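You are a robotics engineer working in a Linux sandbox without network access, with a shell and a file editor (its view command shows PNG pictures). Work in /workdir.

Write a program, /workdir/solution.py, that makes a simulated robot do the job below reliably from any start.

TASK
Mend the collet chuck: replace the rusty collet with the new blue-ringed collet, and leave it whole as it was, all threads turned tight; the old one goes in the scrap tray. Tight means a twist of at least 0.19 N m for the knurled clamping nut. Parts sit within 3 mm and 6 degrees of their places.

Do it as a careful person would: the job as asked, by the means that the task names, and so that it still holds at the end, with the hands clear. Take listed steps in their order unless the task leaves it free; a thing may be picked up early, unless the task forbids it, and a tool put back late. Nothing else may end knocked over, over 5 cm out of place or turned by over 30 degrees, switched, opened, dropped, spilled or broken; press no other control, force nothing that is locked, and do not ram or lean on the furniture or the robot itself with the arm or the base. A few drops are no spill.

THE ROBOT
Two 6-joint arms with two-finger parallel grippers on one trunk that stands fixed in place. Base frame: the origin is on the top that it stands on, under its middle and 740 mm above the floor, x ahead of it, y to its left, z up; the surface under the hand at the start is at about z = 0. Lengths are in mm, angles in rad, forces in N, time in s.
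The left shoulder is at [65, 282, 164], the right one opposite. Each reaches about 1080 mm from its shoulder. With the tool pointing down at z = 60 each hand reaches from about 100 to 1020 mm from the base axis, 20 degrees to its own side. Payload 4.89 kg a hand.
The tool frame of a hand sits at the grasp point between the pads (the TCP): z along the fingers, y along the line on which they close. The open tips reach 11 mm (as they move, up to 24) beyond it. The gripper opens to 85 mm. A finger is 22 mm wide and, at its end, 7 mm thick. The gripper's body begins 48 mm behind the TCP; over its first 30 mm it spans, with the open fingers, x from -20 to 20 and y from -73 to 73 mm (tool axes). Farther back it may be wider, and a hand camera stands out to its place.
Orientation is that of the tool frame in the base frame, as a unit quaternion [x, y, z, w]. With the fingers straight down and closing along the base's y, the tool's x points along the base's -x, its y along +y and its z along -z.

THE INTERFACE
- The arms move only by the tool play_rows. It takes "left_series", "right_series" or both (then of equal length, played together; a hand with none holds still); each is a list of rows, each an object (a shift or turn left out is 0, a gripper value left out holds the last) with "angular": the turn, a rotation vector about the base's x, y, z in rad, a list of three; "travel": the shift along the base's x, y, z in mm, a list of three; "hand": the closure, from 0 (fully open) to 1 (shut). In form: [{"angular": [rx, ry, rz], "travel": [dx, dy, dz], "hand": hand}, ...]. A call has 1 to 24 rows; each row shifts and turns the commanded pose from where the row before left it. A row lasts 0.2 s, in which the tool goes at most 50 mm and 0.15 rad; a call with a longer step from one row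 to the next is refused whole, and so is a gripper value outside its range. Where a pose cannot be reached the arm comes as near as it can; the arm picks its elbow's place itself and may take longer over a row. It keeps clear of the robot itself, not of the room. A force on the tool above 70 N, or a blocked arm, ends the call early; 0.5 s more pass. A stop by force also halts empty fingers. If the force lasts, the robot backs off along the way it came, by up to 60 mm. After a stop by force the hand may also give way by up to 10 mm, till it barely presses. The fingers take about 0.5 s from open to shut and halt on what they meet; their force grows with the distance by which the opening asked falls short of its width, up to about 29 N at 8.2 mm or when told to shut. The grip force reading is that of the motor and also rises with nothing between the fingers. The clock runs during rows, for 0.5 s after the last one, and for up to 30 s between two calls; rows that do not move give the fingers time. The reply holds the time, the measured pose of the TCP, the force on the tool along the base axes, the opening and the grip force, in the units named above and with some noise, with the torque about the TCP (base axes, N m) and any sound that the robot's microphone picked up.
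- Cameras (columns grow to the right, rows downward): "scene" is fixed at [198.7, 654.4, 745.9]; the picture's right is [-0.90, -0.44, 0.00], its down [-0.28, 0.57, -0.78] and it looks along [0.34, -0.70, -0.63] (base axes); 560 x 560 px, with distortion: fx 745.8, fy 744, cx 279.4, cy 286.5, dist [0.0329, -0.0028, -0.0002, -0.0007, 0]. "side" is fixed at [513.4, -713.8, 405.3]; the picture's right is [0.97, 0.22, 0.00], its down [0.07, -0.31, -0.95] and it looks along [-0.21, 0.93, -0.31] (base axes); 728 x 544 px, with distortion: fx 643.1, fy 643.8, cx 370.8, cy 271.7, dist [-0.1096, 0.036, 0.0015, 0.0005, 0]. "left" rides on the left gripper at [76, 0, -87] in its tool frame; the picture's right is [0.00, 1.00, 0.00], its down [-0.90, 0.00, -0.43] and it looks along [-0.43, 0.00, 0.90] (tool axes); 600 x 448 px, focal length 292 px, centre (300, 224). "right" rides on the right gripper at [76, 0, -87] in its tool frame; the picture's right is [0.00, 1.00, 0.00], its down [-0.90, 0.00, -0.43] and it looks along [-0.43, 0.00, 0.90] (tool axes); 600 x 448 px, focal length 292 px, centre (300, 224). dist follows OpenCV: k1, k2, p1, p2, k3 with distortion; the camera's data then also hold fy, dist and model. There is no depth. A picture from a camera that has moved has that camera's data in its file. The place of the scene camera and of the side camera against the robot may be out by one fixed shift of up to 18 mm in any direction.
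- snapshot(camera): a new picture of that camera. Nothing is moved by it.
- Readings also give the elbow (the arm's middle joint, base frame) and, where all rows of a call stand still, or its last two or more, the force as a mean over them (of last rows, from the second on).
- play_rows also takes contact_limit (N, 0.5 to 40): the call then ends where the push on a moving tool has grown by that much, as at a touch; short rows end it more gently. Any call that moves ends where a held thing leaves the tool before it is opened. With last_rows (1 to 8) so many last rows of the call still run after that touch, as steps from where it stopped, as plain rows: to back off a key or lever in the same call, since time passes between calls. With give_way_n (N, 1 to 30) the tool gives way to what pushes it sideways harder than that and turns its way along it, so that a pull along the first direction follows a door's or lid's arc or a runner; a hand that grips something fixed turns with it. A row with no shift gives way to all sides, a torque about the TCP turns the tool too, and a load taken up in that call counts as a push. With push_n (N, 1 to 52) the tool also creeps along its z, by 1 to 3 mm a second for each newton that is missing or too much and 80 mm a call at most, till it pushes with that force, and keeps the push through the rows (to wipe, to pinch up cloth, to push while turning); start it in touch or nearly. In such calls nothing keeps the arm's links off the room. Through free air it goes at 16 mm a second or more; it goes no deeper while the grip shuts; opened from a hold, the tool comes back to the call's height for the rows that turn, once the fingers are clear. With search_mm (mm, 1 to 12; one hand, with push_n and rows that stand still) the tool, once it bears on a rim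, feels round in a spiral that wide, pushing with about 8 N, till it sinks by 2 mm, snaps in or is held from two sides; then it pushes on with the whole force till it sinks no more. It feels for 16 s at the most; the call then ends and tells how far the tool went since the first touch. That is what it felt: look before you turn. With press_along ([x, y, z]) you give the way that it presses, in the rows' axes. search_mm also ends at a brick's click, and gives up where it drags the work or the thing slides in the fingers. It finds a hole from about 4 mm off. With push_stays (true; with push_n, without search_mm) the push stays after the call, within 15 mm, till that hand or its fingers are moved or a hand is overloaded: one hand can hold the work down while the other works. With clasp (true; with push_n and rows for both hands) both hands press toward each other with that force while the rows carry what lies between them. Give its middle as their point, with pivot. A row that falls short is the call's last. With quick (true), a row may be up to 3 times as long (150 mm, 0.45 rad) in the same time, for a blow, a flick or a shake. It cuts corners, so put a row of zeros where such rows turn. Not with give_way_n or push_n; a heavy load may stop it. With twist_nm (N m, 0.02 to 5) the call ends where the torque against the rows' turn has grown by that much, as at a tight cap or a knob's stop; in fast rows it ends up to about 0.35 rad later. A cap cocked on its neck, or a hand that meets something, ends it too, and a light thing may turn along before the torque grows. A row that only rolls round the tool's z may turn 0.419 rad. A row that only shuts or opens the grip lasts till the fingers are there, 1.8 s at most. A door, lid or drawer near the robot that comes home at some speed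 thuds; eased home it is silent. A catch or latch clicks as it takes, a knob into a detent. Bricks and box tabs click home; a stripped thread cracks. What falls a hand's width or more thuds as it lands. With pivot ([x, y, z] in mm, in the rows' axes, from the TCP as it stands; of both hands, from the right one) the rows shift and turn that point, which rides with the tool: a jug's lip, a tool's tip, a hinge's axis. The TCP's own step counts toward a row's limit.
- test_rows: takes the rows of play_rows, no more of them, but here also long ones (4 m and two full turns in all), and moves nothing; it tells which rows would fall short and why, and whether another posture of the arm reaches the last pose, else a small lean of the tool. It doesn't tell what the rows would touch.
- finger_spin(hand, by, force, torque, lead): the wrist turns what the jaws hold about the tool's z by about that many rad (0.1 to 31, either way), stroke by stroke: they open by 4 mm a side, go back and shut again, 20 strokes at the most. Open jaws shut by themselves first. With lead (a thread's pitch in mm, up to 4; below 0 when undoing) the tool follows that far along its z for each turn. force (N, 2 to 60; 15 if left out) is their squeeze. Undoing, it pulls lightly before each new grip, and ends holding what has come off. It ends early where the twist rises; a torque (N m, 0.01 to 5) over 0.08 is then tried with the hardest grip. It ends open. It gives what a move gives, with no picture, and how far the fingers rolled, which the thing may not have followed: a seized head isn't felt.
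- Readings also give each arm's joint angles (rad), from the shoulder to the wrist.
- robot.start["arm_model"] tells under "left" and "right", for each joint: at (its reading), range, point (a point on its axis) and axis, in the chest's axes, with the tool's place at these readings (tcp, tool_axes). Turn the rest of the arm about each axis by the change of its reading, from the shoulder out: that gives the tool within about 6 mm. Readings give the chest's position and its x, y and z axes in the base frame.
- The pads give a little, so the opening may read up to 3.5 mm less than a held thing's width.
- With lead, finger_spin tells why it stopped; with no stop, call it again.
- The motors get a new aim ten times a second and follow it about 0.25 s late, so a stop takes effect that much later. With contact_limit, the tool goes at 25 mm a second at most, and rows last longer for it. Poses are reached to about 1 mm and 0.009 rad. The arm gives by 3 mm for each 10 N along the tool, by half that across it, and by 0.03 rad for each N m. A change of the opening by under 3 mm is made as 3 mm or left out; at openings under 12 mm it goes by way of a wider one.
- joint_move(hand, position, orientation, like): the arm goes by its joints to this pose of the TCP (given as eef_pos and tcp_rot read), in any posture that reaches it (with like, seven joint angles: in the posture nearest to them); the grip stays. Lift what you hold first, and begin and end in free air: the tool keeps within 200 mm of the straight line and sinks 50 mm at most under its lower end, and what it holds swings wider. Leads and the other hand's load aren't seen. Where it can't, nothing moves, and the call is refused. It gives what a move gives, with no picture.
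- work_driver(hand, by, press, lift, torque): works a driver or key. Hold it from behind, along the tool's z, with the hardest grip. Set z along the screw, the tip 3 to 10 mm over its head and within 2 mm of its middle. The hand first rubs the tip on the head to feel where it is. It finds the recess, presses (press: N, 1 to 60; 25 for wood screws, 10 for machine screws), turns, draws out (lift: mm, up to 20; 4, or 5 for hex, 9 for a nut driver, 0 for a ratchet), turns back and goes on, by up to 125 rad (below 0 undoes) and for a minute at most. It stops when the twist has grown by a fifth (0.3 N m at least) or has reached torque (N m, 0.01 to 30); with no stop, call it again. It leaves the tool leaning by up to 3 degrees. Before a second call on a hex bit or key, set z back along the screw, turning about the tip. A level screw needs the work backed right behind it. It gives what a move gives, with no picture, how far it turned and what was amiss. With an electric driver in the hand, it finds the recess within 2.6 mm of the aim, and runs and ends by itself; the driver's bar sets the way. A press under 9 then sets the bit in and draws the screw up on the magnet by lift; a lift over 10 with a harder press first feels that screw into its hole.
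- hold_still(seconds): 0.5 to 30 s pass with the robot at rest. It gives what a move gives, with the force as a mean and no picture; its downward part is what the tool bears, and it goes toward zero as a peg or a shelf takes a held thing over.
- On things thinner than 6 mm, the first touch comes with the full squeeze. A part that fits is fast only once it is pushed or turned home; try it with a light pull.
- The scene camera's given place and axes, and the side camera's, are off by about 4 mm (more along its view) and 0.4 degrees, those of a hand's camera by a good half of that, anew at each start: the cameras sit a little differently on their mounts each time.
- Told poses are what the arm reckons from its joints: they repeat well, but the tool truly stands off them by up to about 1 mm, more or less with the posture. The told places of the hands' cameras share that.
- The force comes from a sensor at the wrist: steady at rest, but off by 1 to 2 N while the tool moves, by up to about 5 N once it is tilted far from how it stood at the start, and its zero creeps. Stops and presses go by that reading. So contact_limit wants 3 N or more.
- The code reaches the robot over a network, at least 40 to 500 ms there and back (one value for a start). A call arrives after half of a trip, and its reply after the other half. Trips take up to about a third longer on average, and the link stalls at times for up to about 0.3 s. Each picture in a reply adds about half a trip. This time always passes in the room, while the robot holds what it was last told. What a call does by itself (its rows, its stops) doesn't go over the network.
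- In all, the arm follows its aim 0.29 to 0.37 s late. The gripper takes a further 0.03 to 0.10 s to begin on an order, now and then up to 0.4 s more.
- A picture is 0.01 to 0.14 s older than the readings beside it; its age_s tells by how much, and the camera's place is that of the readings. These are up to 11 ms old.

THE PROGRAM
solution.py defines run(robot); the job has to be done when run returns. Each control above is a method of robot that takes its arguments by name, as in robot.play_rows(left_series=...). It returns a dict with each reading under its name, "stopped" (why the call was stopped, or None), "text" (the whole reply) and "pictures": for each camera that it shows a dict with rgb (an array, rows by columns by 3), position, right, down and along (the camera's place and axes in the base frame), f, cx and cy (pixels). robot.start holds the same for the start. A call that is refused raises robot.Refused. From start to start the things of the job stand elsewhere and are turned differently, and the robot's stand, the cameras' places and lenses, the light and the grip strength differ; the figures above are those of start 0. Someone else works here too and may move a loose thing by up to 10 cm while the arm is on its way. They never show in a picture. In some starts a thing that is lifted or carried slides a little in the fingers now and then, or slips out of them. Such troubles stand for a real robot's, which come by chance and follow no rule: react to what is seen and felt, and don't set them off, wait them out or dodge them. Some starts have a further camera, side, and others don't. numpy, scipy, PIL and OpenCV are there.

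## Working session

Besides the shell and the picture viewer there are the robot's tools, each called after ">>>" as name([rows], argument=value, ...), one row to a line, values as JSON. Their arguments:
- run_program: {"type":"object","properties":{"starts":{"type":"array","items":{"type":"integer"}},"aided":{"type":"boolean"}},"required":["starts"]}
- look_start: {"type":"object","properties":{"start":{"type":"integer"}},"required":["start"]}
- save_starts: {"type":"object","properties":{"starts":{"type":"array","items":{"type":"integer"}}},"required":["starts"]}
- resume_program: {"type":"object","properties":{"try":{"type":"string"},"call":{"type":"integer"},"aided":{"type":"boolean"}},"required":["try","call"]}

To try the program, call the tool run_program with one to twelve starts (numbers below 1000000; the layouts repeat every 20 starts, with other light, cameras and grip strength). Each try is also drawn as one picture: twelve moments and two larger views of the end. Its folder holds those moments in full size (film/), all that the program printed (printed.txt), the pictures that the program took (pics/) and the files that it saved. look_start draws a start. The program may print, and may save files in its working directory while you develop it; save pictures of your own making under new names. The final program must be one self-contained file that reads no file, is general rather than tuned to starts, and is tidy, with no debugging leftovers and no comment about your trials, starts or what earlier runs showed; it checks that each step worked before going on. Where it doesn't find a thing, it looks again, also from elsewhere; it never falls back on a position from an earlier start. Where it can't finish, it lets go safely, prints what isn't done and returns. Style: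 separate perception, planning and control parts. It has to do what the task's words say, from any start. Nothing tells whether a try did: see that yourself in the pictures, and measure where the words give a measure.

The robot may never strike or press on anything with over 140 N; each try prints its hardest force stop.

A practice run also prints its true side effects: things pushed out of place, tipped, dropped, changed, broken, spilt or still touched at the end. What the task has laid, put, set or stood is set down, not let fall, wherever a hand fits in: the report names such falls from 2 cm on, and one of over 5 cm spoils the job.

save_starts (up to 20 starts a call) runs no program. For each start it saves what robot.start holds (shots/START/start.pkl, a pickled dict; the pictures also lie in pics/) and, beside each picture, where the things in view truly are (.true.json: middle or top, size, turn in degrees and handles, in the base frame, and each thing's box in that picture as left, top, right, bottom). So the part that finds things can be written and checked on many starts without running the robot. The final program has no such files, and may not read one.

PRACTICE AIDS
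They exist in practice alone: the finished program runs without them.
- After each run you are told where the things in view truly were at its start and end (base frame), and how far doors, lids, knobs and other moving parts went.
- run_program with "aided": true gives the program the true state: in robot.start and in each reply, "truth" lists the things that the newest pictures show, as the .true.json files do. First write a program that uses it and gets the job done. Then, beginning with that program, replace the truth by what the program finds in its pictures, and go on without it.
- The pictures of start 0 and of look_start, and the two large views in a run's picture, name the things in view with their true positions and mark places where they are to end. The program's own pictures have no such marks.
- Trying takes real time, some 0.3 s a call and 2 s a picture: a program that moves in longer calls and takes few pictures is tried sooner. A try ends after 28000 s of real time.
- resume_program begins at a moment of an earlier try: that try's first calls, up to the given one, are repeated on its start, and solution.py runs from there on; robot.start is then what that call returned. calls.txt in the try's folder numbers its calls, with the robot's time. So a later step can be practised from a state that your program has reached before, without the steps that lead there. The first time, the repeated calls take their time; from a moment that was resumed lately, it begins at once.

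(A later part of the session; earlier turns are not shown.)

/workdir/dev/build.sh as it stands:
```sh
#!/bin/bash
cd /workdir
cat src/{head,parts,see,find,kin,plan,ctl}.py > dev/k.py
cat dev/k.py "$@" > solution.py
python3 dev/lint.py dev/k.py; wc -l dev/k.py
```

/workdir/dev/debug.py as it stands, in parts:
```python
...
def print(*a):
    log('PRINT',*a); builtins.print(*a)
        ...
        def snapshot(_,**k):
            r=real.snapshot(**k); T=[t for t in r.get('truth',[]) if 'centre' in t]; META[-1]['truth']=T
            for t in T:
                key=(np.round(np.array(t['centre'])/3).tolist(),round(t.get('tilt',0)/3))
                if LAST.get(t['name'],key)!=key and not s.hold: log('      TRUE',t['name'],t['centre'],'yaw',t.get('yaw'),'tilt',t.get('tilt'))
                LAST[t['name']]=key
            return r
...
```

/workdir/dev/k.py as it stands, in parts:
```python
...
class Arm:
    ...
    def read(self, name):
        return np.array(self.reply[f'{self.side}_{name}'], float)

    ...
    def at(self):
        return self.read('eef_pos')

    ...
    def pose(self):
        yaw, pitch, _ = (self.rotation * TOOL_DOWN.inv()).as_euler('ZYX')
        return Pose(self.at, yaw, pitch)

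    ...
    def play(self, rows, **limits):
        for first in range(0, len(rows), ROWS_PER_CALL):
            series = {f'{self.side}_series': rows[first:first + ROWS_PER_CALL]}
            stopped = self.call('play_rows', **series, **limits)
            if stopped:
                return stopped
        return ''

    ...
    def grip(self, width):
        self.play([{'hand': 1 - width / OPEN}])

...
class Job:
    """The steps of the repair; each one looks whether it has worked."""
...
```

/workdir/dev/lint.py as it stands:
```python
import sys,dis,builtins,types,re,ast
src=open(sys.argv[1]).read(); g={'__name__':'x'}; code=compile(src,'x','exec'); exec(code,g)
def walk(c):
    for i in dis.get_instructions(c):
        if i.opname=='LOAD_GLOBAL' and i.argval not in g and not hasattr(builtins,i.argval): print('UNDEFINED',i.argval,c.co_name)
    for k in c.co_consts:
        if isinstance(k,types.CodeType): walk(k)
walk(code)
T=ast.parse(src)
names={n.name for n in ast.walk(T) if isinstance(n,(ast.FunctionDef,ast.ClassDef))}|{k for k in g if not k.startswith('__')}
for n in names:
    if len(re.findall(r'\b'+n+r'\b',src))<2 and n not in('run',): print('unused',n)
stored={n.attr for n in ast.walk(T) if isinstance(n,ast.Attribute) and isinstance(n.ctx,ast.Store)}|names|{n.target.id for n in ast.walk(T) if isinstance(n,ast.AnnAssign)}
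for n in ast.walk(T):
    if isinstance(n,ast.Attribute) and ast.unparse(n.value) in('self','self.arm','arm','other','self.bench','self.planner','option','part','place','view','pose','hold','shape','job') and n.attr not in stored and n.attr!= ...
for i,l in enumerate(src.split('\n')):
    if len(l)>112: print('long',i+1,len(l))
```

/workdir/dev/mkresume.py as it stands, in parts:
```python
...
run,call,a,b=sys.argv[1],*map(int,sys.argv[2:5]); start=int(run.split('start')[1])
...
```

>>> run_program(starts=[52,53,54,55,56,57,58,59,64,65,70,73])

```text
start 52: the program ran to its end; ended at 631 s after 206 calls; force stops 0; side effects: none; picture: runs/029_start52/film.png
truly, at the start (base frame, mm): new blue-ringed collet middle [433.0, -20.0, 22.0], turned -151.0 degrees; brass thrust ring middle [320.0, 0.0, 94.0], turned -90.0 degrees; knurled clamping nut middle [320.0, 0.0, 85.0], turned -90.0 degrees; rusty collet middle [320.0, 0.0, 69.0], turned -90.0 degrees; scrap tray top [242.0, -298.0, 4.0], turned -69.0 degrees; leaflet middle [640.0, 90.0, 133.0], turned -89.0 degrees; new green-ringed collet middle [340.0, 186.0, 27.0], turned -90.0 degrees; new yellow-ringed collet middle [340.0, 314.0, 27.0], turned -90.0 degrees
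truly, at the end (base frame, mm): new blue-ringed collet middle [320.0, 0.0, 69.0], turned -151.0 degrees; brass thrust ring middle [320.0, 0.0, 94.0], turned -67.0 degrees; knurled clamping nut middle [320.0, 0.0, 85.0], turned 17.0 degrees; rusty collet middle [245.0, -298.0, 26.0], turned -113.0 degrees; scrap tray top [242.0, -298.0, 4.0], turned -69.0 degrees; new yellow-ringed collet middle [340.0, 314.0, 27.0], turned -90.0 degrees; new green-ringed collet middle [340.0, 186.0, 27.0], turned -90.0 degrees; leaflet middle [640.0, 90.0, 133.0], turned -89.0 degrees
Done: find the chuck, the scrap tray and the new collet.
Done: take off the nut.
Done: take off the thrust ring.
Done: put the rusty collet in the tray.
Done: put in the new collet.
Done: put on the thrust ring.
Done: put on the nut and tighten it.
The nut bore a twist of 0.32 N m.

start 53: the program ran to its end; ended at 675 s after 229 calls; force stops 0; side effects: none; picture: runs/029_start53/film.png
truly, at the start (base frame, mm): new blue-ringed collet middle [136.0, 20.0, 22.0], turned -32.0 degrees; brass thrust ring middle [270.0, 0.0, 94.0], turned -90.0 degrees; knurled clamping nut middle [270.0, 0.0, 85.0], turned -90.0 degrees; rusty collet middle [270.0, 0.0, 69.0], turned -90.0 degrees; scrap tray top [408.0, -270.0, 4.0], turned -118.0 degrees; leaflet middle [447.0, 110.0, 133.0], turned -88.0 degrees; scrap tray middle [408.0, -270.0, 15.0], turned -118.0 degrees; new green-ringed collet middle [290.0, 186.0, 27.0], turned -90.0 degrees; new yellow-ringed collet middle [290.0, 314.0, 27.0], turned -90.0 degrees
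truly, at the end (base frame, mm): new blue-ringed collet middle [270.0, 0.0, 69.0], turned -10.0 degrees; brass thrust ring middle [269.0, 0.0, 94.0], turned -90.0 degrees; knurled clamping nut middle [270.0, 0.0, 85.0], turned 35.0 degrees; rusty collet middle [405.0, -268.0, 26.0], turned -135.0 degrees; scrap tray top [408.0, -270.0, 4.0], turned -118.0 degrees; new yellow-ringed collet middle [290.0, 314.0, 27.0], turned -90.0 degrees; new green-ringed collet middle [290.0, 186.0, 27.0], turned -90.0 degrees; leaflet middle [447.0, 110.0, 133.0], turned -88.0 degrees; scrap tray middle [408.0, -270.0, 15.0], turned -118.0 degrees
Done: find the chuck, the scrap tray and the new collet.
Done: take off the nut.
Done: take off the thrust ring.
Done: put the rusty collet in the tray.
The new collet: the fingers closed to 0 mm, which is not its width.
Done: put in the new collet.
Done: put on the thrust ring.
Done: put on the nut and tighten it.
The nut bore a twist of 0.32 N m.

start 54: the program ran to its end; ended at 568 s after 189 calls; force stops 0; side effects: none; picture: runs/029_start54/film.png
truly, at the start (base frame, mm): new blue-ringed collet middle [297.0, 63.0, 22.0], turned -149.0 degrees; brass thrust ring middle [220.0, -50.0, 94.0], turned -90.0 degrees; knurled clamping nut middle [220.0, -50.0, 85.0], turned -90.0 degrees; rusty collet middle [220.0, -50.0, 69.0], turned -90.0 degrees; scrap tray top [240.0, -298.0, 4.0], turned -129.0 degrees; leaflet middle [487.0, -116.0, 133.0], turned -79.0 degrees; new green-ringed collet middle [240.0, 136.0, 27.0], turned -90.0 degrees
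truly, at the end (base frame, mm): new blue-ringed collet middle [220.0, -50.0, 69.0], turned -172.0 degrees; brass thrust ring middle [219.0, -50.0, 94.0], turned -90.0 degrees; knurled clamping nut middle [220.0, -50.0, 85.0], turned 1.0 degrees; rusty collet middle [239.0, -298.0, 26.0], turned -113.0 degrees; scrap tray top [240.0, -298.0, 4.0], turned -129.0 degrees; new green-ringed collet middle [240.0, 136.0, 27.0], turned -90.0 degrees; leaflet middle [487.0, -116.0, 133.0], turned -79.0 degrees; scrap tray middle [240.0, -298.0, 15.0], turned -129.0 degrees; new yellow-ringed collet middle [240.0, 264.0, 27.0], turned -90.0 degrees
Done: find the chuck, the scrap tray and the new collet.
Done: take off the nut.
Done: take off the thrust ring.
Done: put the rusty collet in the tray.
Done: put in the new collet.
Done: put on the thrust ring.
Done: put on the nut and tighten it.
The nut bore a twist of 0.36 N m.

start 55: the program ran to its end; ended at 661 s after 224 calls; force stops 0; side effects: none; picture: runs/029_start55/film.png
truly, at the start (base frame, mm): new blue-ringed collet middle [442.0, 275.0, 22.0], turned 37.0 degrees; brass thrust ring middle [320.0, 50.0, 94.0], turned -90.0 degrees; knurled clamping nut middle [320.0, 50.0, 85.0], turned -90.0 degrees; scrap tray top [278.0, -262.0, 4.0], turned -115.0 degrees; leaflet middle [634.0, 60.0, 133.0], turned -97.0 degrees; masking tape middle [660.0, 570.0, 13.0], turned -72.0 degrees; new yellow-ringed collet middle [340.0, 364.0, 27.0], turned -90.0 degrees; scrap tray middle [278.0, -262.0, 15.0], turned -115.0 degrees; new green-ringed collet middle [340.0, 236.0, 27.0], turned -90.0 degrees
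truly, at the end (base frame, mm): new blue-ringed collet middle [320.0, 50.0, 69.0], turned -8.0 degrees; brass thrust ring middle [319.0, 50.0, 94.0], turned -113.0 degrees; knurled clamping nut middle [320.0, 50.0, 85.0], turned -125.0 degrees; rusty collet middle [277.0, -259.0, 26.0], turned -113.0 degrees; scrap tray top [278.0, -262.0, 4.0], turned -115.0 degrees; new green-ringed collet middle [340.0, 236.0, 27.0], turned -90.0 degrees; leaflet middle [634.0, 60.0, 133.0], turned -97.0 degrees; new yellow-ringed collet middle [340.0, 364.0, 27.0], turned -90.0 degrees
Done: find the chuck, the scrap tray and the new collet.
The nut: it slipped out of the fingers.
Done: take off the nut.
Done: take off the thrust ring.
Done: put the rusty collet in the tray.
Done: put in the new collet.
Done: put on the thrust ring.
The nut: it slipped out of the fingers.
Done: put on the nut and tighten it.
The nut bore a twist of 0.45 N m.

start 56: the program ran to its end; ended at 598 s after 211 calls; force stops 0; side effects: none; picture: runs/029_start56/film.png
truly, at the start (base frame, mm): new blue-ringed collet middle [238.0, 90.0, 22.0], turned 87.0 degrees; brass thrust ring middle [320.0, -100.0, 94.0], turned -90.0 degrees; knurled clamping nut middle [320.0, -100.0, 85.0], turned -90.0 degrees; rusty collet middle [320.0, -100.0, 69.0], turned -90.0 degrees; scrap tray top [448.0, -353.0, 4.0], turned -93.0 degrees; leaflet middle [547.0, -13.0, 133.0], turned -95.0 degrees; new green-ringed collet middle [340.0, 86.0, 27.0], turned -90.0 degrees; scrap tray middle [448.0, -353.0, 15.0], turned -93.0 degrees; new yellow-ringed collet middle [340.0, 214.0, 27.0], turned -90.0 degrees
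truly, at the end (base frame, mm): new blue-ringed collet middle [320.0, -100.0, 69.0], turned 90.0 degrees; brass thrust ring middle [320.0, -100.0, 94.0], turned -90.0 degrees; knurled clamping nut middle [320.0, -100.0, 85.0], turned 19.0 degrees; rusty collet middle [455.0, -350.0, 26.0], turned -90.0 degrees; scrap tray top [448.0, -353.0, 4.0], turned -93.0 degrees; leaflet middle [547.0, -13.0, 133.0], turned -95.0 degrees; new green-ringed collet middle [340.0, 86.0, 27.0], turned -90.0 degrees; scrap tray middle [448.0, -353.0, 15.0], turned -93.0 degrees; new yellow-ringed collet middle [340.0, 214.0, 27.0], turned -90.0 degrees
Done: find the chuck, the scrap tray and the new collet.
The nut: it slipped out of the fingers.
Done: take off the nut.
Done: take off the thrust ring.
Done: put the rusty collet in the tray.
Done: put in the new collet.
Done: put on the thrust ring.
The nut: it slipped out of the fingers.
Done: put on the nut and tighten it.
The nut bore a twist of 0.38 N m.

start 57: the program ran to its end; ended at 627 s after 200 calls; force stops 0; side effects: none; picture: runs/029_start57/film.png
truly, at the start (base frame, mm): new blue-ringed collet middle [232.0, -217.0, 22.0], turned -61.0 degrees; brass thrust ring middle [270.0, -100.0, 94.0], turned -90.0 degrees; knurled clamping nut middle [270.0, -100.0, 85.0], turned -90.0 degrees; rusty collet middle [270.0, -100.0, 69.0], turned -90.0 degrees; scrap tray top [293.0, -408.0, 4.0], turned -76.0 degrees; leaflet middle [502.0, -61.0, 133.0], turned -86.0 degrees; scrap tray middle [293.0, -408.0, 15.0], turned -76.0 degrees; new green-ringed collet middle [290.0, 86.0, 27.0], turned -90.0 degrees
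truly, at the end (base frame, mm): new blue-ringed collet middle [270.0, -100.0, 69.0], turned -60.0 degrees; brass thrust ring middle [270.0, -100.0, 94.0], turned -21.0 degrees; knurled clamping nut middle [270.0, -100.0, 85.0], turned 5.0 degrees; rusty collet middle [292.0, -410.0, 26.0], turned -113.0 degrees; scrap tray top [293.0, -408.0, 4.0], turned -76.0 degrees; new yellow-ringed collet middle [290.0, 214.0, 27.0], turned -90.0 degrees; leaflet middle [502.0, -61.0, 133.0], turned -86.0 degrees; new green-ringed collet middle [290.0, 86.0, 27.0], turned -90.0 degrees
Done: find the chuck, the scrap tray and the new collet.
Done: take off the nut.
Done: take off the thrust ring.
Done: put the rusty collet in the tray.
Done: put in the new collet.
Done: put on the thrust ring.
Done: put on the nut and tighten it.
The nut bore a twist of 0.25 N m.

start 58: the program ran to its end; ended at 635 s after 220 calls; force stops 0; side effects: none; picture: runs/029_start58/film.png
truly, at the start (base frame, mm): new blue-ringed collet middle [318.0, 141.0, 22.0], turned -70.0 degrees; brass thrust ring middle [220.0, -50.0, 94.0], turned -90.0 degrees; knurled clamping nut middle [220.0, -50.0, 85.0], turned -90.0 degrees; rusty collet middle [220.0, -50.0, 69.0], turned -90.0 degrees; scrap tray top [135.0, -245.0, 4.0], turned -94.0 degrees; leaflet middle [494.0, -35.0, 133.0], turned -94.0 degrees; scrap tray middle [135.0, -245.0, 15.0], turned -94.0 degrees
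truly, at the end (base frame, mm): new blue-ringed collet middle [220.0, -50.0, 69.0], turned -67.0 degrees; brass thrust ring middle [221.0, -50.0, 94.0], turned -77.0 degrees; knurled clamping nut middle [220.0, -50.0, 85.0], turned 24.0 degrees; rusty collet middle [133.0, -244.0, 26.0], turned -68.0 degrees; scrap tray top [135.0, -245.0, 4.0], turned -94.0 degrees; new green-ringed collet middle [240.0, 136.0, 27.0], turned -90.0 degrees; leaflet middle [494.0, -35.0, 133.0], turned -94.0 degrees; scrap tray middle [135.0, -245.0, 15.0], turned -94.0 degrees; new yellow-ringed collet middle [240.0, 264.0, 27.0], turned -90.0 degrees
Done: find the chuck, the scrap tray and the new collet.
Done: take off the nut.
Done: take off the thrust ring.
Done: put the rusty collet in the tray.
The new collet: it slipped out of the fingers.
Done: put in the new collet.
The thrust ring: it slipped out of the fingers.
Done: put on the thrust ring.
Done: put on the nut and tighten it.
The nut bore a twist of 0.45 N m.

start 59: the program ran to its end; ended at 580 s after 188 calls; force stops 0; side effects: none; picture: runs/029_start59/film.png
truly, at the start (base frame, mm): new blue-ringed collet middle [369.0, 230.0, 22.0], turned 138.0 degrees; brass thrust ring middle [270.0, 50.0, 94.0], turned -90.0 degrees; knurled clamping nut middle [270.0, 50.0, 85.0], turned -90.0 degrees; rusty collet middle [270.0, 50.0, 69.0], turned -90.0 degrees; scrap tray top [302.0, -173.0, 4.0], turned -125.0 degrees; leaflet middle [572.0, 118.0, 133.0], turned -81.0 degrees; new green-ringed collet middle [290.0, 236.0, 27.0], turned -90.0 degrees; new yellow-ringed collet middle [290.0, 364.0, 27.0], turned -90.0 degrees; scrap tray middle [302.0, -173.0, 15.0], turned -125.0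 degrees; masking tape middle [610.0, 570.0, 13.0], turned -72.0 degrees
truly, at the end (base frame, mm): new blue-ringed collet middle [270.0, 50.0, 69.0], turned 138.0 degrees; brass thrust ring middle [270.0, 49.0, 94.0], turned -49.0 degrees; knurled clamping nut middle [270.0, 50.0, 85.0], turned 29.0 degrees; rusty collet middle [300.0, -169.0, 26.0], turned -139.0 degrees; scrap tray top [302.0, -173.0, 4.0], turned -125.0 degrees; new green-ringed collet middle [290.0, 236.0, 27.0], turned -90.0 degrees; leaflet middle [572.0, 118.0, 133.0], turned -81.0 degrees; scrap tray middle [302.0, -173.0, 15.0], turned -125.0 degrees; new yellow-ringed collet middle [290.0, 364.0, 27.0], turned -90.0 degrees
Done: find the chuck, the scrap tray and the new collet.
Done: take off the nut.
Done: take off the thrust ring.
Done: put the rusty collet in the tray.
Done: put in the new collet.
Done: put on the thrust ring.
Done: put on the nut and tighten it.
The nut bore a twist of 0.37 N m.

start 64: the program ran to its end; ended at 717 s after 242 calls; force stops 0; side effects: none; picture: runs/029_start64/film.png
truly, at the start (base frame, mm): new blue-ringed collet middle [98.0, 235.0, 22.0], turned -154.0 degrees; brass thrust ring middle [220.0, 100.0, 94.0], turned -90.0 degrees; knurled clamping nut middle [220.0, 100.0, 85.0], turned -90.0 degrees; rusty collet middle [220.0, 100.0, 69.0], turned -90.0 degrees; scrap tray top [204.0, -133.0, 4.0], turned -61.0 degrees; leaflet middle [497.0, 158.0, 133.0], turned -82.0 degrees; new yellow-ringed collet middle [240.0, 414.0, 27.0], turned -90.0 degrees; masking tape middle [560.0, 620.0, 13.0], turned -72.0 degrees; new green-ringed collet middle [240.0, 286.0, 27.0], turned -90.0 degrees; scrap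 tray middle [204.0, -133.0, 15.0], turned -61.0 degrees
truly, at the end (base frame, mm): new blue-ringed collet middle [220.0, 99.0, 69.0], turned 121.0 degrees; brass thrust ring middle [220.0, 100.0, 94.0], turned -48.0 degrees; knurled clamping nut middle [220.0, 100.0, 85.0], turned -13.0 degrees; rusty collet middle [201.0, -133.0, 26.0], turned -113.0 degrees; scrap tray top [204.0, -133.0, 4.0], turned -61.0 degrees; new green-ringed collet middle [240.0, 286.0, 27.0], turned -90.0 degrees; scrap tray middle [204.0, -133.0, 15.0], turned -61.0 degrees; leaflet middle [497.0, 158.0, 133.0], turned -82.0 degrees; new yellow-ringed collet middle [240.0, 414.0, 27.0], turned -90.0 degrees
Done: find the chuck, the scrap tray and the new collet.
Done: take off the nut.
Done: take off the thrust ring.
Done: put the rusty collet in the tray.
The new collet: it slipped out of the fingers.
Done: put in the new collet.
Done: put on the thrust ring.
Done: put on the nut and tighten it.
The nut bore a twist of 0.31 N m.

start 65: the program ran to its end; ended at 593 s after 190 calls; force stops 0; side effects: none; picture: runs/029_start65/film.png
truly, at the start (base frame, mm): new blue-ringed collet middle [299.0, 114.0, 22.0], turned -141.0 degrees; brass thrust ring middle [170.0, 0.0, 94.0], turned -90.0 degrees; knurled clamping nut middle [170.0, 0.0, 85.0], turned -90.0 degrees; rusty collet middle [170.0, 0.0, 69.0], turned -90.0 degrees; scrap tray top [63.0, -184.0, 4.0], turned -117.0 degrees; leaflet middle [474.0, -11.0, 133.0], turned -79.0 degrees; new green-ringed collet middle [190.0, 186.0, 27.0], turned -90.0 degrees
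truly, at the end (base frame, mm): new blue-ringed collet middle [170.0, 0.0, 69.0], turned -163.0 degrees; brass thrust ring middle [170.0, 0.0, 94.0], turned -66.0 degrees; knurled clamping nut middle [170.0, 0.0, 85.0], turned 86.0 degrees; rusty collet middle [62.0, -185.0, 26.0], turned -113.0 degrees; scrap tray top [63.0, -184.0, 4.0], turned -117.0 degrees; new green-ringed collet middle [190.0, 186.0, 27.0], turned -90.0 degrees; leaflet middle [474.0, -11.0, 133.0], turned -79.0 degrees; scrap tray middle [63.0, -184.0, 15.0], turned -117.0 degrees; new yellow-ringed collet middle [190.0, 314.0, 27.0], turned -90.0 degrees
Done: find the chuck, the scrap tray and the new collet.
Done: take off the nut.
Done: take off the thrust ring.
Done: put the rusty collet in the tray.
Done: put in the new collet.
Done: put on the thrust ring.
Done: put on the nut and tighten it.
The nut bore a twist of 0.48 N m.

start 70: the program ran to its end; ended at 727 s after 224 calls; force stops 0; side effects: none; picture: runs/029_start70/film.png
truly, at the start (base frame, mm): new blue-ringed collet middle [188.0, 355.0, 22.0], turned 125.0 degrees; brass thrust ring middle [270.0, 100.0, 94.0], turned -90.0 degrees; knurled clamping nut middle [270.0, 100.0, 85.0], turned -90.0 degrees; rusty collet middle [270.0, 100.0, 69.0], turned -90.0 degrees; scrap tray top [382.0, -210.0, 4.0], turned -122.0 degrees; masking tape middle [610.0, 620.0, 13.0], turned -72.0 degrees; leaflet middle [545.0, 160.0, 133.0], turned -100.0 degrees; new yellow-ringed collet middle [290.0, 414.0, 27.0], turned -90.0 degrees; scrap tray middle [382.0, -210.0, 15.0], turned -122.0 degrees
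truly, at the end (base frame, mm): new blue-ringed collet middle [270.0, 100.0, 69.0], turned 81.0 degrees; brass thrust ring middle [270.0, 100.0, 94.0], turned 179.0 degrees; knurled clamping nut middle [270.0, 100.0, 85.0], turned -43.0 degrees; rusty collet middle [380.0, -207.0, 26.0], turned -113.0 degrees; scrap tray top [382.0, -210.0, 4.0], turned -122.0 degrees; new green-ringed collet middle [290.0, 286.0, 27.0], turned -90.0 degrees; leaflet middle [545.0, 160.0, 133.0], turned -100.0 degrees; new yellow-ringed collet middle [290.0, 414.0, 27.0], turned -90.0 degrees
Done: find the chuck, the scrap tray and the new collet.
Done: take off the nut.
Done: take off the thrust ring.
Done: put the rusty collet in the tray.
Done: put in the new collet.
Done: put on the thrust ring.
Done: put on the nut and tighten it.
The nut bore a twist of 0.27 N m.

start 73: the program ran to its end; ended at 734 s after 245 calls; force stops 0; side effects: none; picture: runs/029_start73/film.png
truly, at the start (base frame, mm): new blue-ringed collet middle [136.0, 20.0, 22.0], turned -32.0 degrees; brass thrust ring middle [270.0, 0.0, 94.0], turned -90.0 degrees; knurled clamping nut middle [270.0, 0.0, 85.0], turned -90.0 degrees; rusty collet middle [270.0, 0.0, 69.0], turned -90.0 degrees; scrap tray top [408.0, -270.0, 4.0], turned -118.0 degrees; leaflet middle [447.0, 110.0, 133.0], turned -88.0 degrees; scrap tray middle [408.0, -270.0, 15.0], turned -118.0 degrees; new green-ringed collet middle [290.0, 186.0, 27.0], turned -90.0 degrees
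truly, at the end (base frame, mm): new blue-ringed collet middle [270.0, 0.0, 69.0], turned 15.0 degrees; brass thrust ring middle [270.0, 1.0, 94.0], turned -89.0 degrees; knurled clamping nut middle [270.0, 0.0, 85.0], turned -23.0 degrees; rusty collet middle [410.0, -271.0, 26.0], turned -90.0 degrees; scrap tray top [408.0, -270.0, 4.0], turned -118.0 degrees; leaflet middle [447.0, 110.0, 133.0], turned -88.0 degrees; new green-ringed collet middle [290.0, 186.0, 27.0], turned -90.0 degrees; new yellow-ringed collet middle [290.0, 314.0, 27.0], turned -90.0 degrees; scrap tray middle [408.0, -270.0, 15.0], turned -118.0 degrees
Done: find the chuck, the scrap tray and the new collet.
Done: take off the nut.
Done: take off the thrust ring.
Done: put the rusty collet in the tray.
Done: put in the new collet.
Done: put on the thrust ring.
Done: put on the nut and tighten it.
The nut bore a twist of 0.37 N m.
```

```bash
cd /workdir; F='s/ F \[[^]]*\]//; s/ +/ /g'; grep -B8 -A4 "closed to 0" runs/029_start53/log.txt | grep -v LOOK | sed -E "$F" | cut -c1-110; for s in 55 56; do echo == $s; grep -B1 -A5 "PRINT The nut: it" runs/029_start$s/log.txt | grep -v "LOOK\|recover" | sed -E "$F" | cut -c1-100; done; for r in runs/029_start{57,70}; do echo $r $(grep -E "twist|screw_on/spin" $r/log.txt | sed -E 's/.*(spin|twist\/grip|twist) \S+ \[[^]]*\] (\S+) .* Tz ([-0-9.]+) w ([0-9.]+)(.*)/\2:\3\5/'); done
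```

```text
144 l go/travel/move 416.5 [151.2, 36.8, 166.9] -2.35 -0.3 Tz -0.06 w 54.4 
145 l go/travel/move 418.1 [152.1, 36.9, 110.5] -2.36 -0.3 Tz 0.0 w 54.4 
 find_loose new collet [135.3, 20.2, 22.0] tilt 0.00 fit 0.64 col 1.00 (0.3s)
147 l reach_for/close_in/feel_to 421.8 [140.4, 25.0, 58.3] -2.36 -0.3 Tz -0.01 w 54.4 
 find_loose new collet None (3.9s)
149 l fetch/fetch/grip 427.3 [140.4, 25.0, 58.3] -2.36 -0.3 Tz -0.01 w 0.0 
PRINT The new collet: the fingers closed to 0 mm, which is not its width.
150 l run/recover/grip 428.7 [140.4, 25.0, 58.3] -2.36 -0.3 Tz -0.02 w 53.6 
151 l recover/back_off/move 430.7 [151.5, 36.7, 110.4] -2.36 -0.3 Tz -0.04 w 53.6 
 find_loose new collet [159.4, -65.2, 22.0] tilt 0.00 fit 0.53 col 0.86 (0.3s)
== 55
77 l go/travel/move 285.7 [320.5, 50.1, 148.1] 0.29 -0.01 Tz 0.0 w 7.5 stopped in row 5 (left hand):
PRINT The nut: it slipped out of the fingers.
 find_on_chuck nut [320.4, 50.9, 90.9] tilt 0.00 fit 0.64 d [0.0, 0.0, 5.9] col 1.00 (0.1s)
FETCH nut at call 79
81 l go/travel/move 289.4 [320.5, 49.7, 168.5] 0.29 -0.01 Tz -0.01 w 79.2 
--
189 l go/travel/move 498.3 [155.3, 80.0, 117.4] -1.17 0.0 Tz -0.01 w 0.0 stopped in row 7 (left hand
PRINT The nut: it slipped out of the fingers.
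 find_loose nut [156.5, 80.0, 19.0] tilt 0.00 fit 0.64 col 1.00 (0.6s)
== 56
74 l go/travel/move 264.5 [319.4, -99.8, 148.0] -0.37 -0.02 Tz 0.01 w 15.7 stopped in row 4 (left ha
PRINT The nut: it slipped out of the fingers.
 find_on_chuck nut [319.5, -99.8, 90.8] tilt 0.01 fit 0.61 d [-0.1, 0.1, 5.8] col 1.00 (0.1s)
FETCH nut at call 76
78 l go/travel/move 268.0 [319.7, -100.1, 156.0] -0.39 0.0 Tz 0.0 w 79.4 
--
178 l go/travel/move 441.5 [153.9, -118.6, 86.9] -1.18 0.0 Tz 0.02 w 0.0 stopped in row 6 (left hand
PRINT The nut: it slipped out of the fingers.
 find_loose nut [153.5, -118.8, 19.0] tilt 0.00 fit 0.64 col 1.00 (0.7s)
runs/029_start57 -2.0:-0.01 18.5 0.26:-0.01 6.929 the twist at the wrist rose to the torque asked for 0.79:-0.02 0.79:0.1 0.78:0.25 0.76:0.24 0.75:0.14 0.74:0.15 0.72:0.15 0.71:0.02 0.69:0.08 0.69:0.01 PRINT The nut bore a twist of 0.25 N m.
runs/029_start70 3.05:0.02 18.151 -0.25:0.03 7.173 the twist at the wrist rose to the torque asked for -0.79:-0.1 -0.79:0.28 -0.8:0.29 -0.81:0.24 -0.83:0.27 -0.84:0.18 -0.85:0.17 -0.86:0.17 -0.88:0.1 -0.88:0.03 PRINT The nut bore a twist of 0.27 N m.
```

```bash
cd /workdir; grep -E "screw_on" runs/029_start57/log.txt | cut -c1-70 | sed -n '1,7p'; cat > dev/probe.py <<'E'

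def run(robot):
    job=Job(robot); a=min(job.arms.values(),key=lambda a:a.at[2])
    def nut():
        r=robot.snapshot(camera=a.side); t=[t for t in r['truth'] if 'nut' in t['name']][0]
        return t.get('yaw')
    def show(tag): builtins.print(tag,'hand %.1f'%math.degrees(a.pose.yaw),'Tz',a.read('torque')[2],'w',a.width,'gf',a.read('gripper_force'),'nut',nut())
    show('open'); a.grip(0); show('shut')
    for i in range(12):
        a.play([{'angular':[0,0,-0.012]},{},{}]); show('cw')
    a.grip(85); show('open'); a.grip(0); show('shut')
    for i in range(10):
        a.play([{'angular':[0,0,0.012]},{},{}]); show('ccw')
    a.grip(85); show('open')
E
N=$(grep -m1 "twist/grip" runs/029_start57/log.txt | cut -d' ' -f1); echo $((N-1)); python3 dev/mkresume.py 029_start57 $((N-1)) 6 6; dev/build.sh dev/debug.py dev/resume.py dev/probe.py
```

```text
183 r screw_on/close_in/feel_to 490.4 [269.5, -99.2, 101.4] 0.79 0.0 F
184 r run/screw_on/spin 555.3 [269.6, -100.4, 97.5] -2.0 -0.01 F [0.7,
185 r run/screw_on/spin 602.1 [270.9, -100.1, 96.2] 0.26 -0.01 F [0.7,
186 r run/screw_on/move 604.4 [268.9, -99.9, 96.0] 0.78 -0.0 F [0.3, -
187 r screw_on/twist/grip 606.4 [269.5, -100.3, 96.3] 0.79 -0.0 F [3.2
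188 r run/screw_on/twist 607.9 [269.5, -100.3, 96.3] 0.79 -0.0 F [3.4,
189 r run/screw_on/twist 609.4 [269.6, -100.2, 96.3] 0.78 -0.0 F [3.2,
186
ATTR? sum 516
1646 dev/k.py
```

>>> resume_program(try="029_start57", call=186, aided=true)

```text
start 57: the program ran to its end; ended at 656 s after 53 calls; force stops 0; side effects: none; picture: runs/030_start57/film.png
truly, at the start (base frame, mm): new blue-ringed collet middle [232.0, -217.0, 22.0], turned -61.0 degrees; brass thrust ring middle [270.0, -100.0, 94.0], turned -90.0 degrees; knurled clamping nut middle [270.0, -100.0, 85.0], turned -90.0 degrees; rusty collet middle [270.0, -100.0, 69.0], turned -90.0 degrees; scrap tray top [293.0, -408.0, 4.0], turned -76.0 degrees; leaflet middle [502.0, -61.0, 133.0], turned -86.0 degrees; scrap tray middle [293.0, -408.0, 15.0], turned -76.0 degrees; new green-ringed collet middle [290.0, 86.0, 27.0], turned -90.0 degrees
truly, at the end (base frame, mm): new blue-ringed collet middle [270.0, -100.0, 69.0], turned -60.0 degrees; brass thrust ring middle [270.0, -100.0, 94.0], turned -21.0 degrees; knurled clamping nut middle [270.0, -100.0, 85.0], turned 9.0 degrees; rusty collet middle [292.0, -410.0, 26.0], turned -113.0 degrees; scrap tray top [293.0, -408.0, 4.0], turned -76.0 degrees; new green-ringed collet middle [290.0, 86.0, 27.0], turned -90.0 degrees; leaflet middle [502.0, -61.0, 133.0], turned -86.0 degrees; new yellow-ringed collet middle [290.0, 214.0, 27.0], turned -90.0 degrees; scrap tray middle [293.0, -408.0, 15.0], turned -76.0 degrees
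open hand 44.9 Tz 0.0 w 85.1 gf 0.0 nut 5.0
shut hand 45.3 Tz -0.04 w 58.1 gf 28.6 nut 5.0
cw hand 45.2 Tz 0.31 w 57.7 gf 28.3 nut 5.0
cw hand 44.3 Tz 0.24 w 57.7 gf 29.1 nut 5.0
cw hand 43.8 Tz 0.23 w 57.7 gf 27.9 nut 5.0
cw hand 42.7 Tz 0.16 w 57.7 gf 28.2 nut 5.0
cw hand 41.9 Tz 0.08 w 57.7 gf 28.0 nut 5.0
cw hand 41.3 Tz 0.07 w 57.4 gf 27.5 nut 5.0
cw hand 40.9 Tz 0.14 w 57.4 gf 27.9 nut 5.0
cw hand 39.9 Tz 0.13 w 57.4 gf 26.6 nut 5.0
cw hand 39.2 Tz 0.04 w 57.4 gf 26.5 nut 5.0
cw hand 38.6 Tz 0.13 w 57.0 gf 26.2 nut 5.0
cw hand 38.4 Tz 0.36 w 57.0 gf 25.7 nut 4.0
cw hand 37.8 Tz 0.53 w 57.0 gf 26.0 nut 4.0
open hand 37.8 Tz -0.01 w 85.1 gf 0.0 nut 5.0
shut hand 37.8 Tz -0.04 w 57.0 gf 28.5 nut 5.0
ccw hand 37.8 Tz 0.07 w 57.0 gf 28.9 nut 5.0
ccw hand 38.0 Tz -0.15 w 57.0 gf 28.4 nut 5.0
ccw hand 38.5 Tz -0.29 w 57.0 gf 28.9 nut 5.0
ccw hand 39.0 Tz -0.34 w 57.0 gf 29.0 nut 5.0
ccw hand 39.7 Tz -0.36 w 57.0 gf 28.6 nut 6.0
ccw hand 40.5 Tz -0.38 w 57.0 gf 28.1 nut 7.0
ccw hand 41.1 Tz -0.29 w 57.0 gf 28.6 nut 7.0
ccw hand 41.9 Tz -0.39 w 57.0 gf 29.0 nut 8.0
ccw hand 42.7 Tz -0.11 w 57.0 gf 28.9 nut 9.0
ccw hand 43.2 Tz -0.36 w 57.0 gf 28.5 nut 9.0
open hand 43.3 Tz -0.02 w 85.1 gf 0.0 nut 9.0
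```

```bash
cd /workdir && dev/build.sh && wc -l solution.py && grep -nE "log\(|pickle|open\(|truth|debug|TODO|trial|start [0-9]" solution.py; awk 'length>120' solution.py | wc -l
```

```text
ATTR? sum 516
1646 dev/k.py
1646 solution.py
454:    light = ndimage.uniform_filter1d(np.log(view.sample(image, face).mean(-1) + 10), 3, mode='wrap')
0
```

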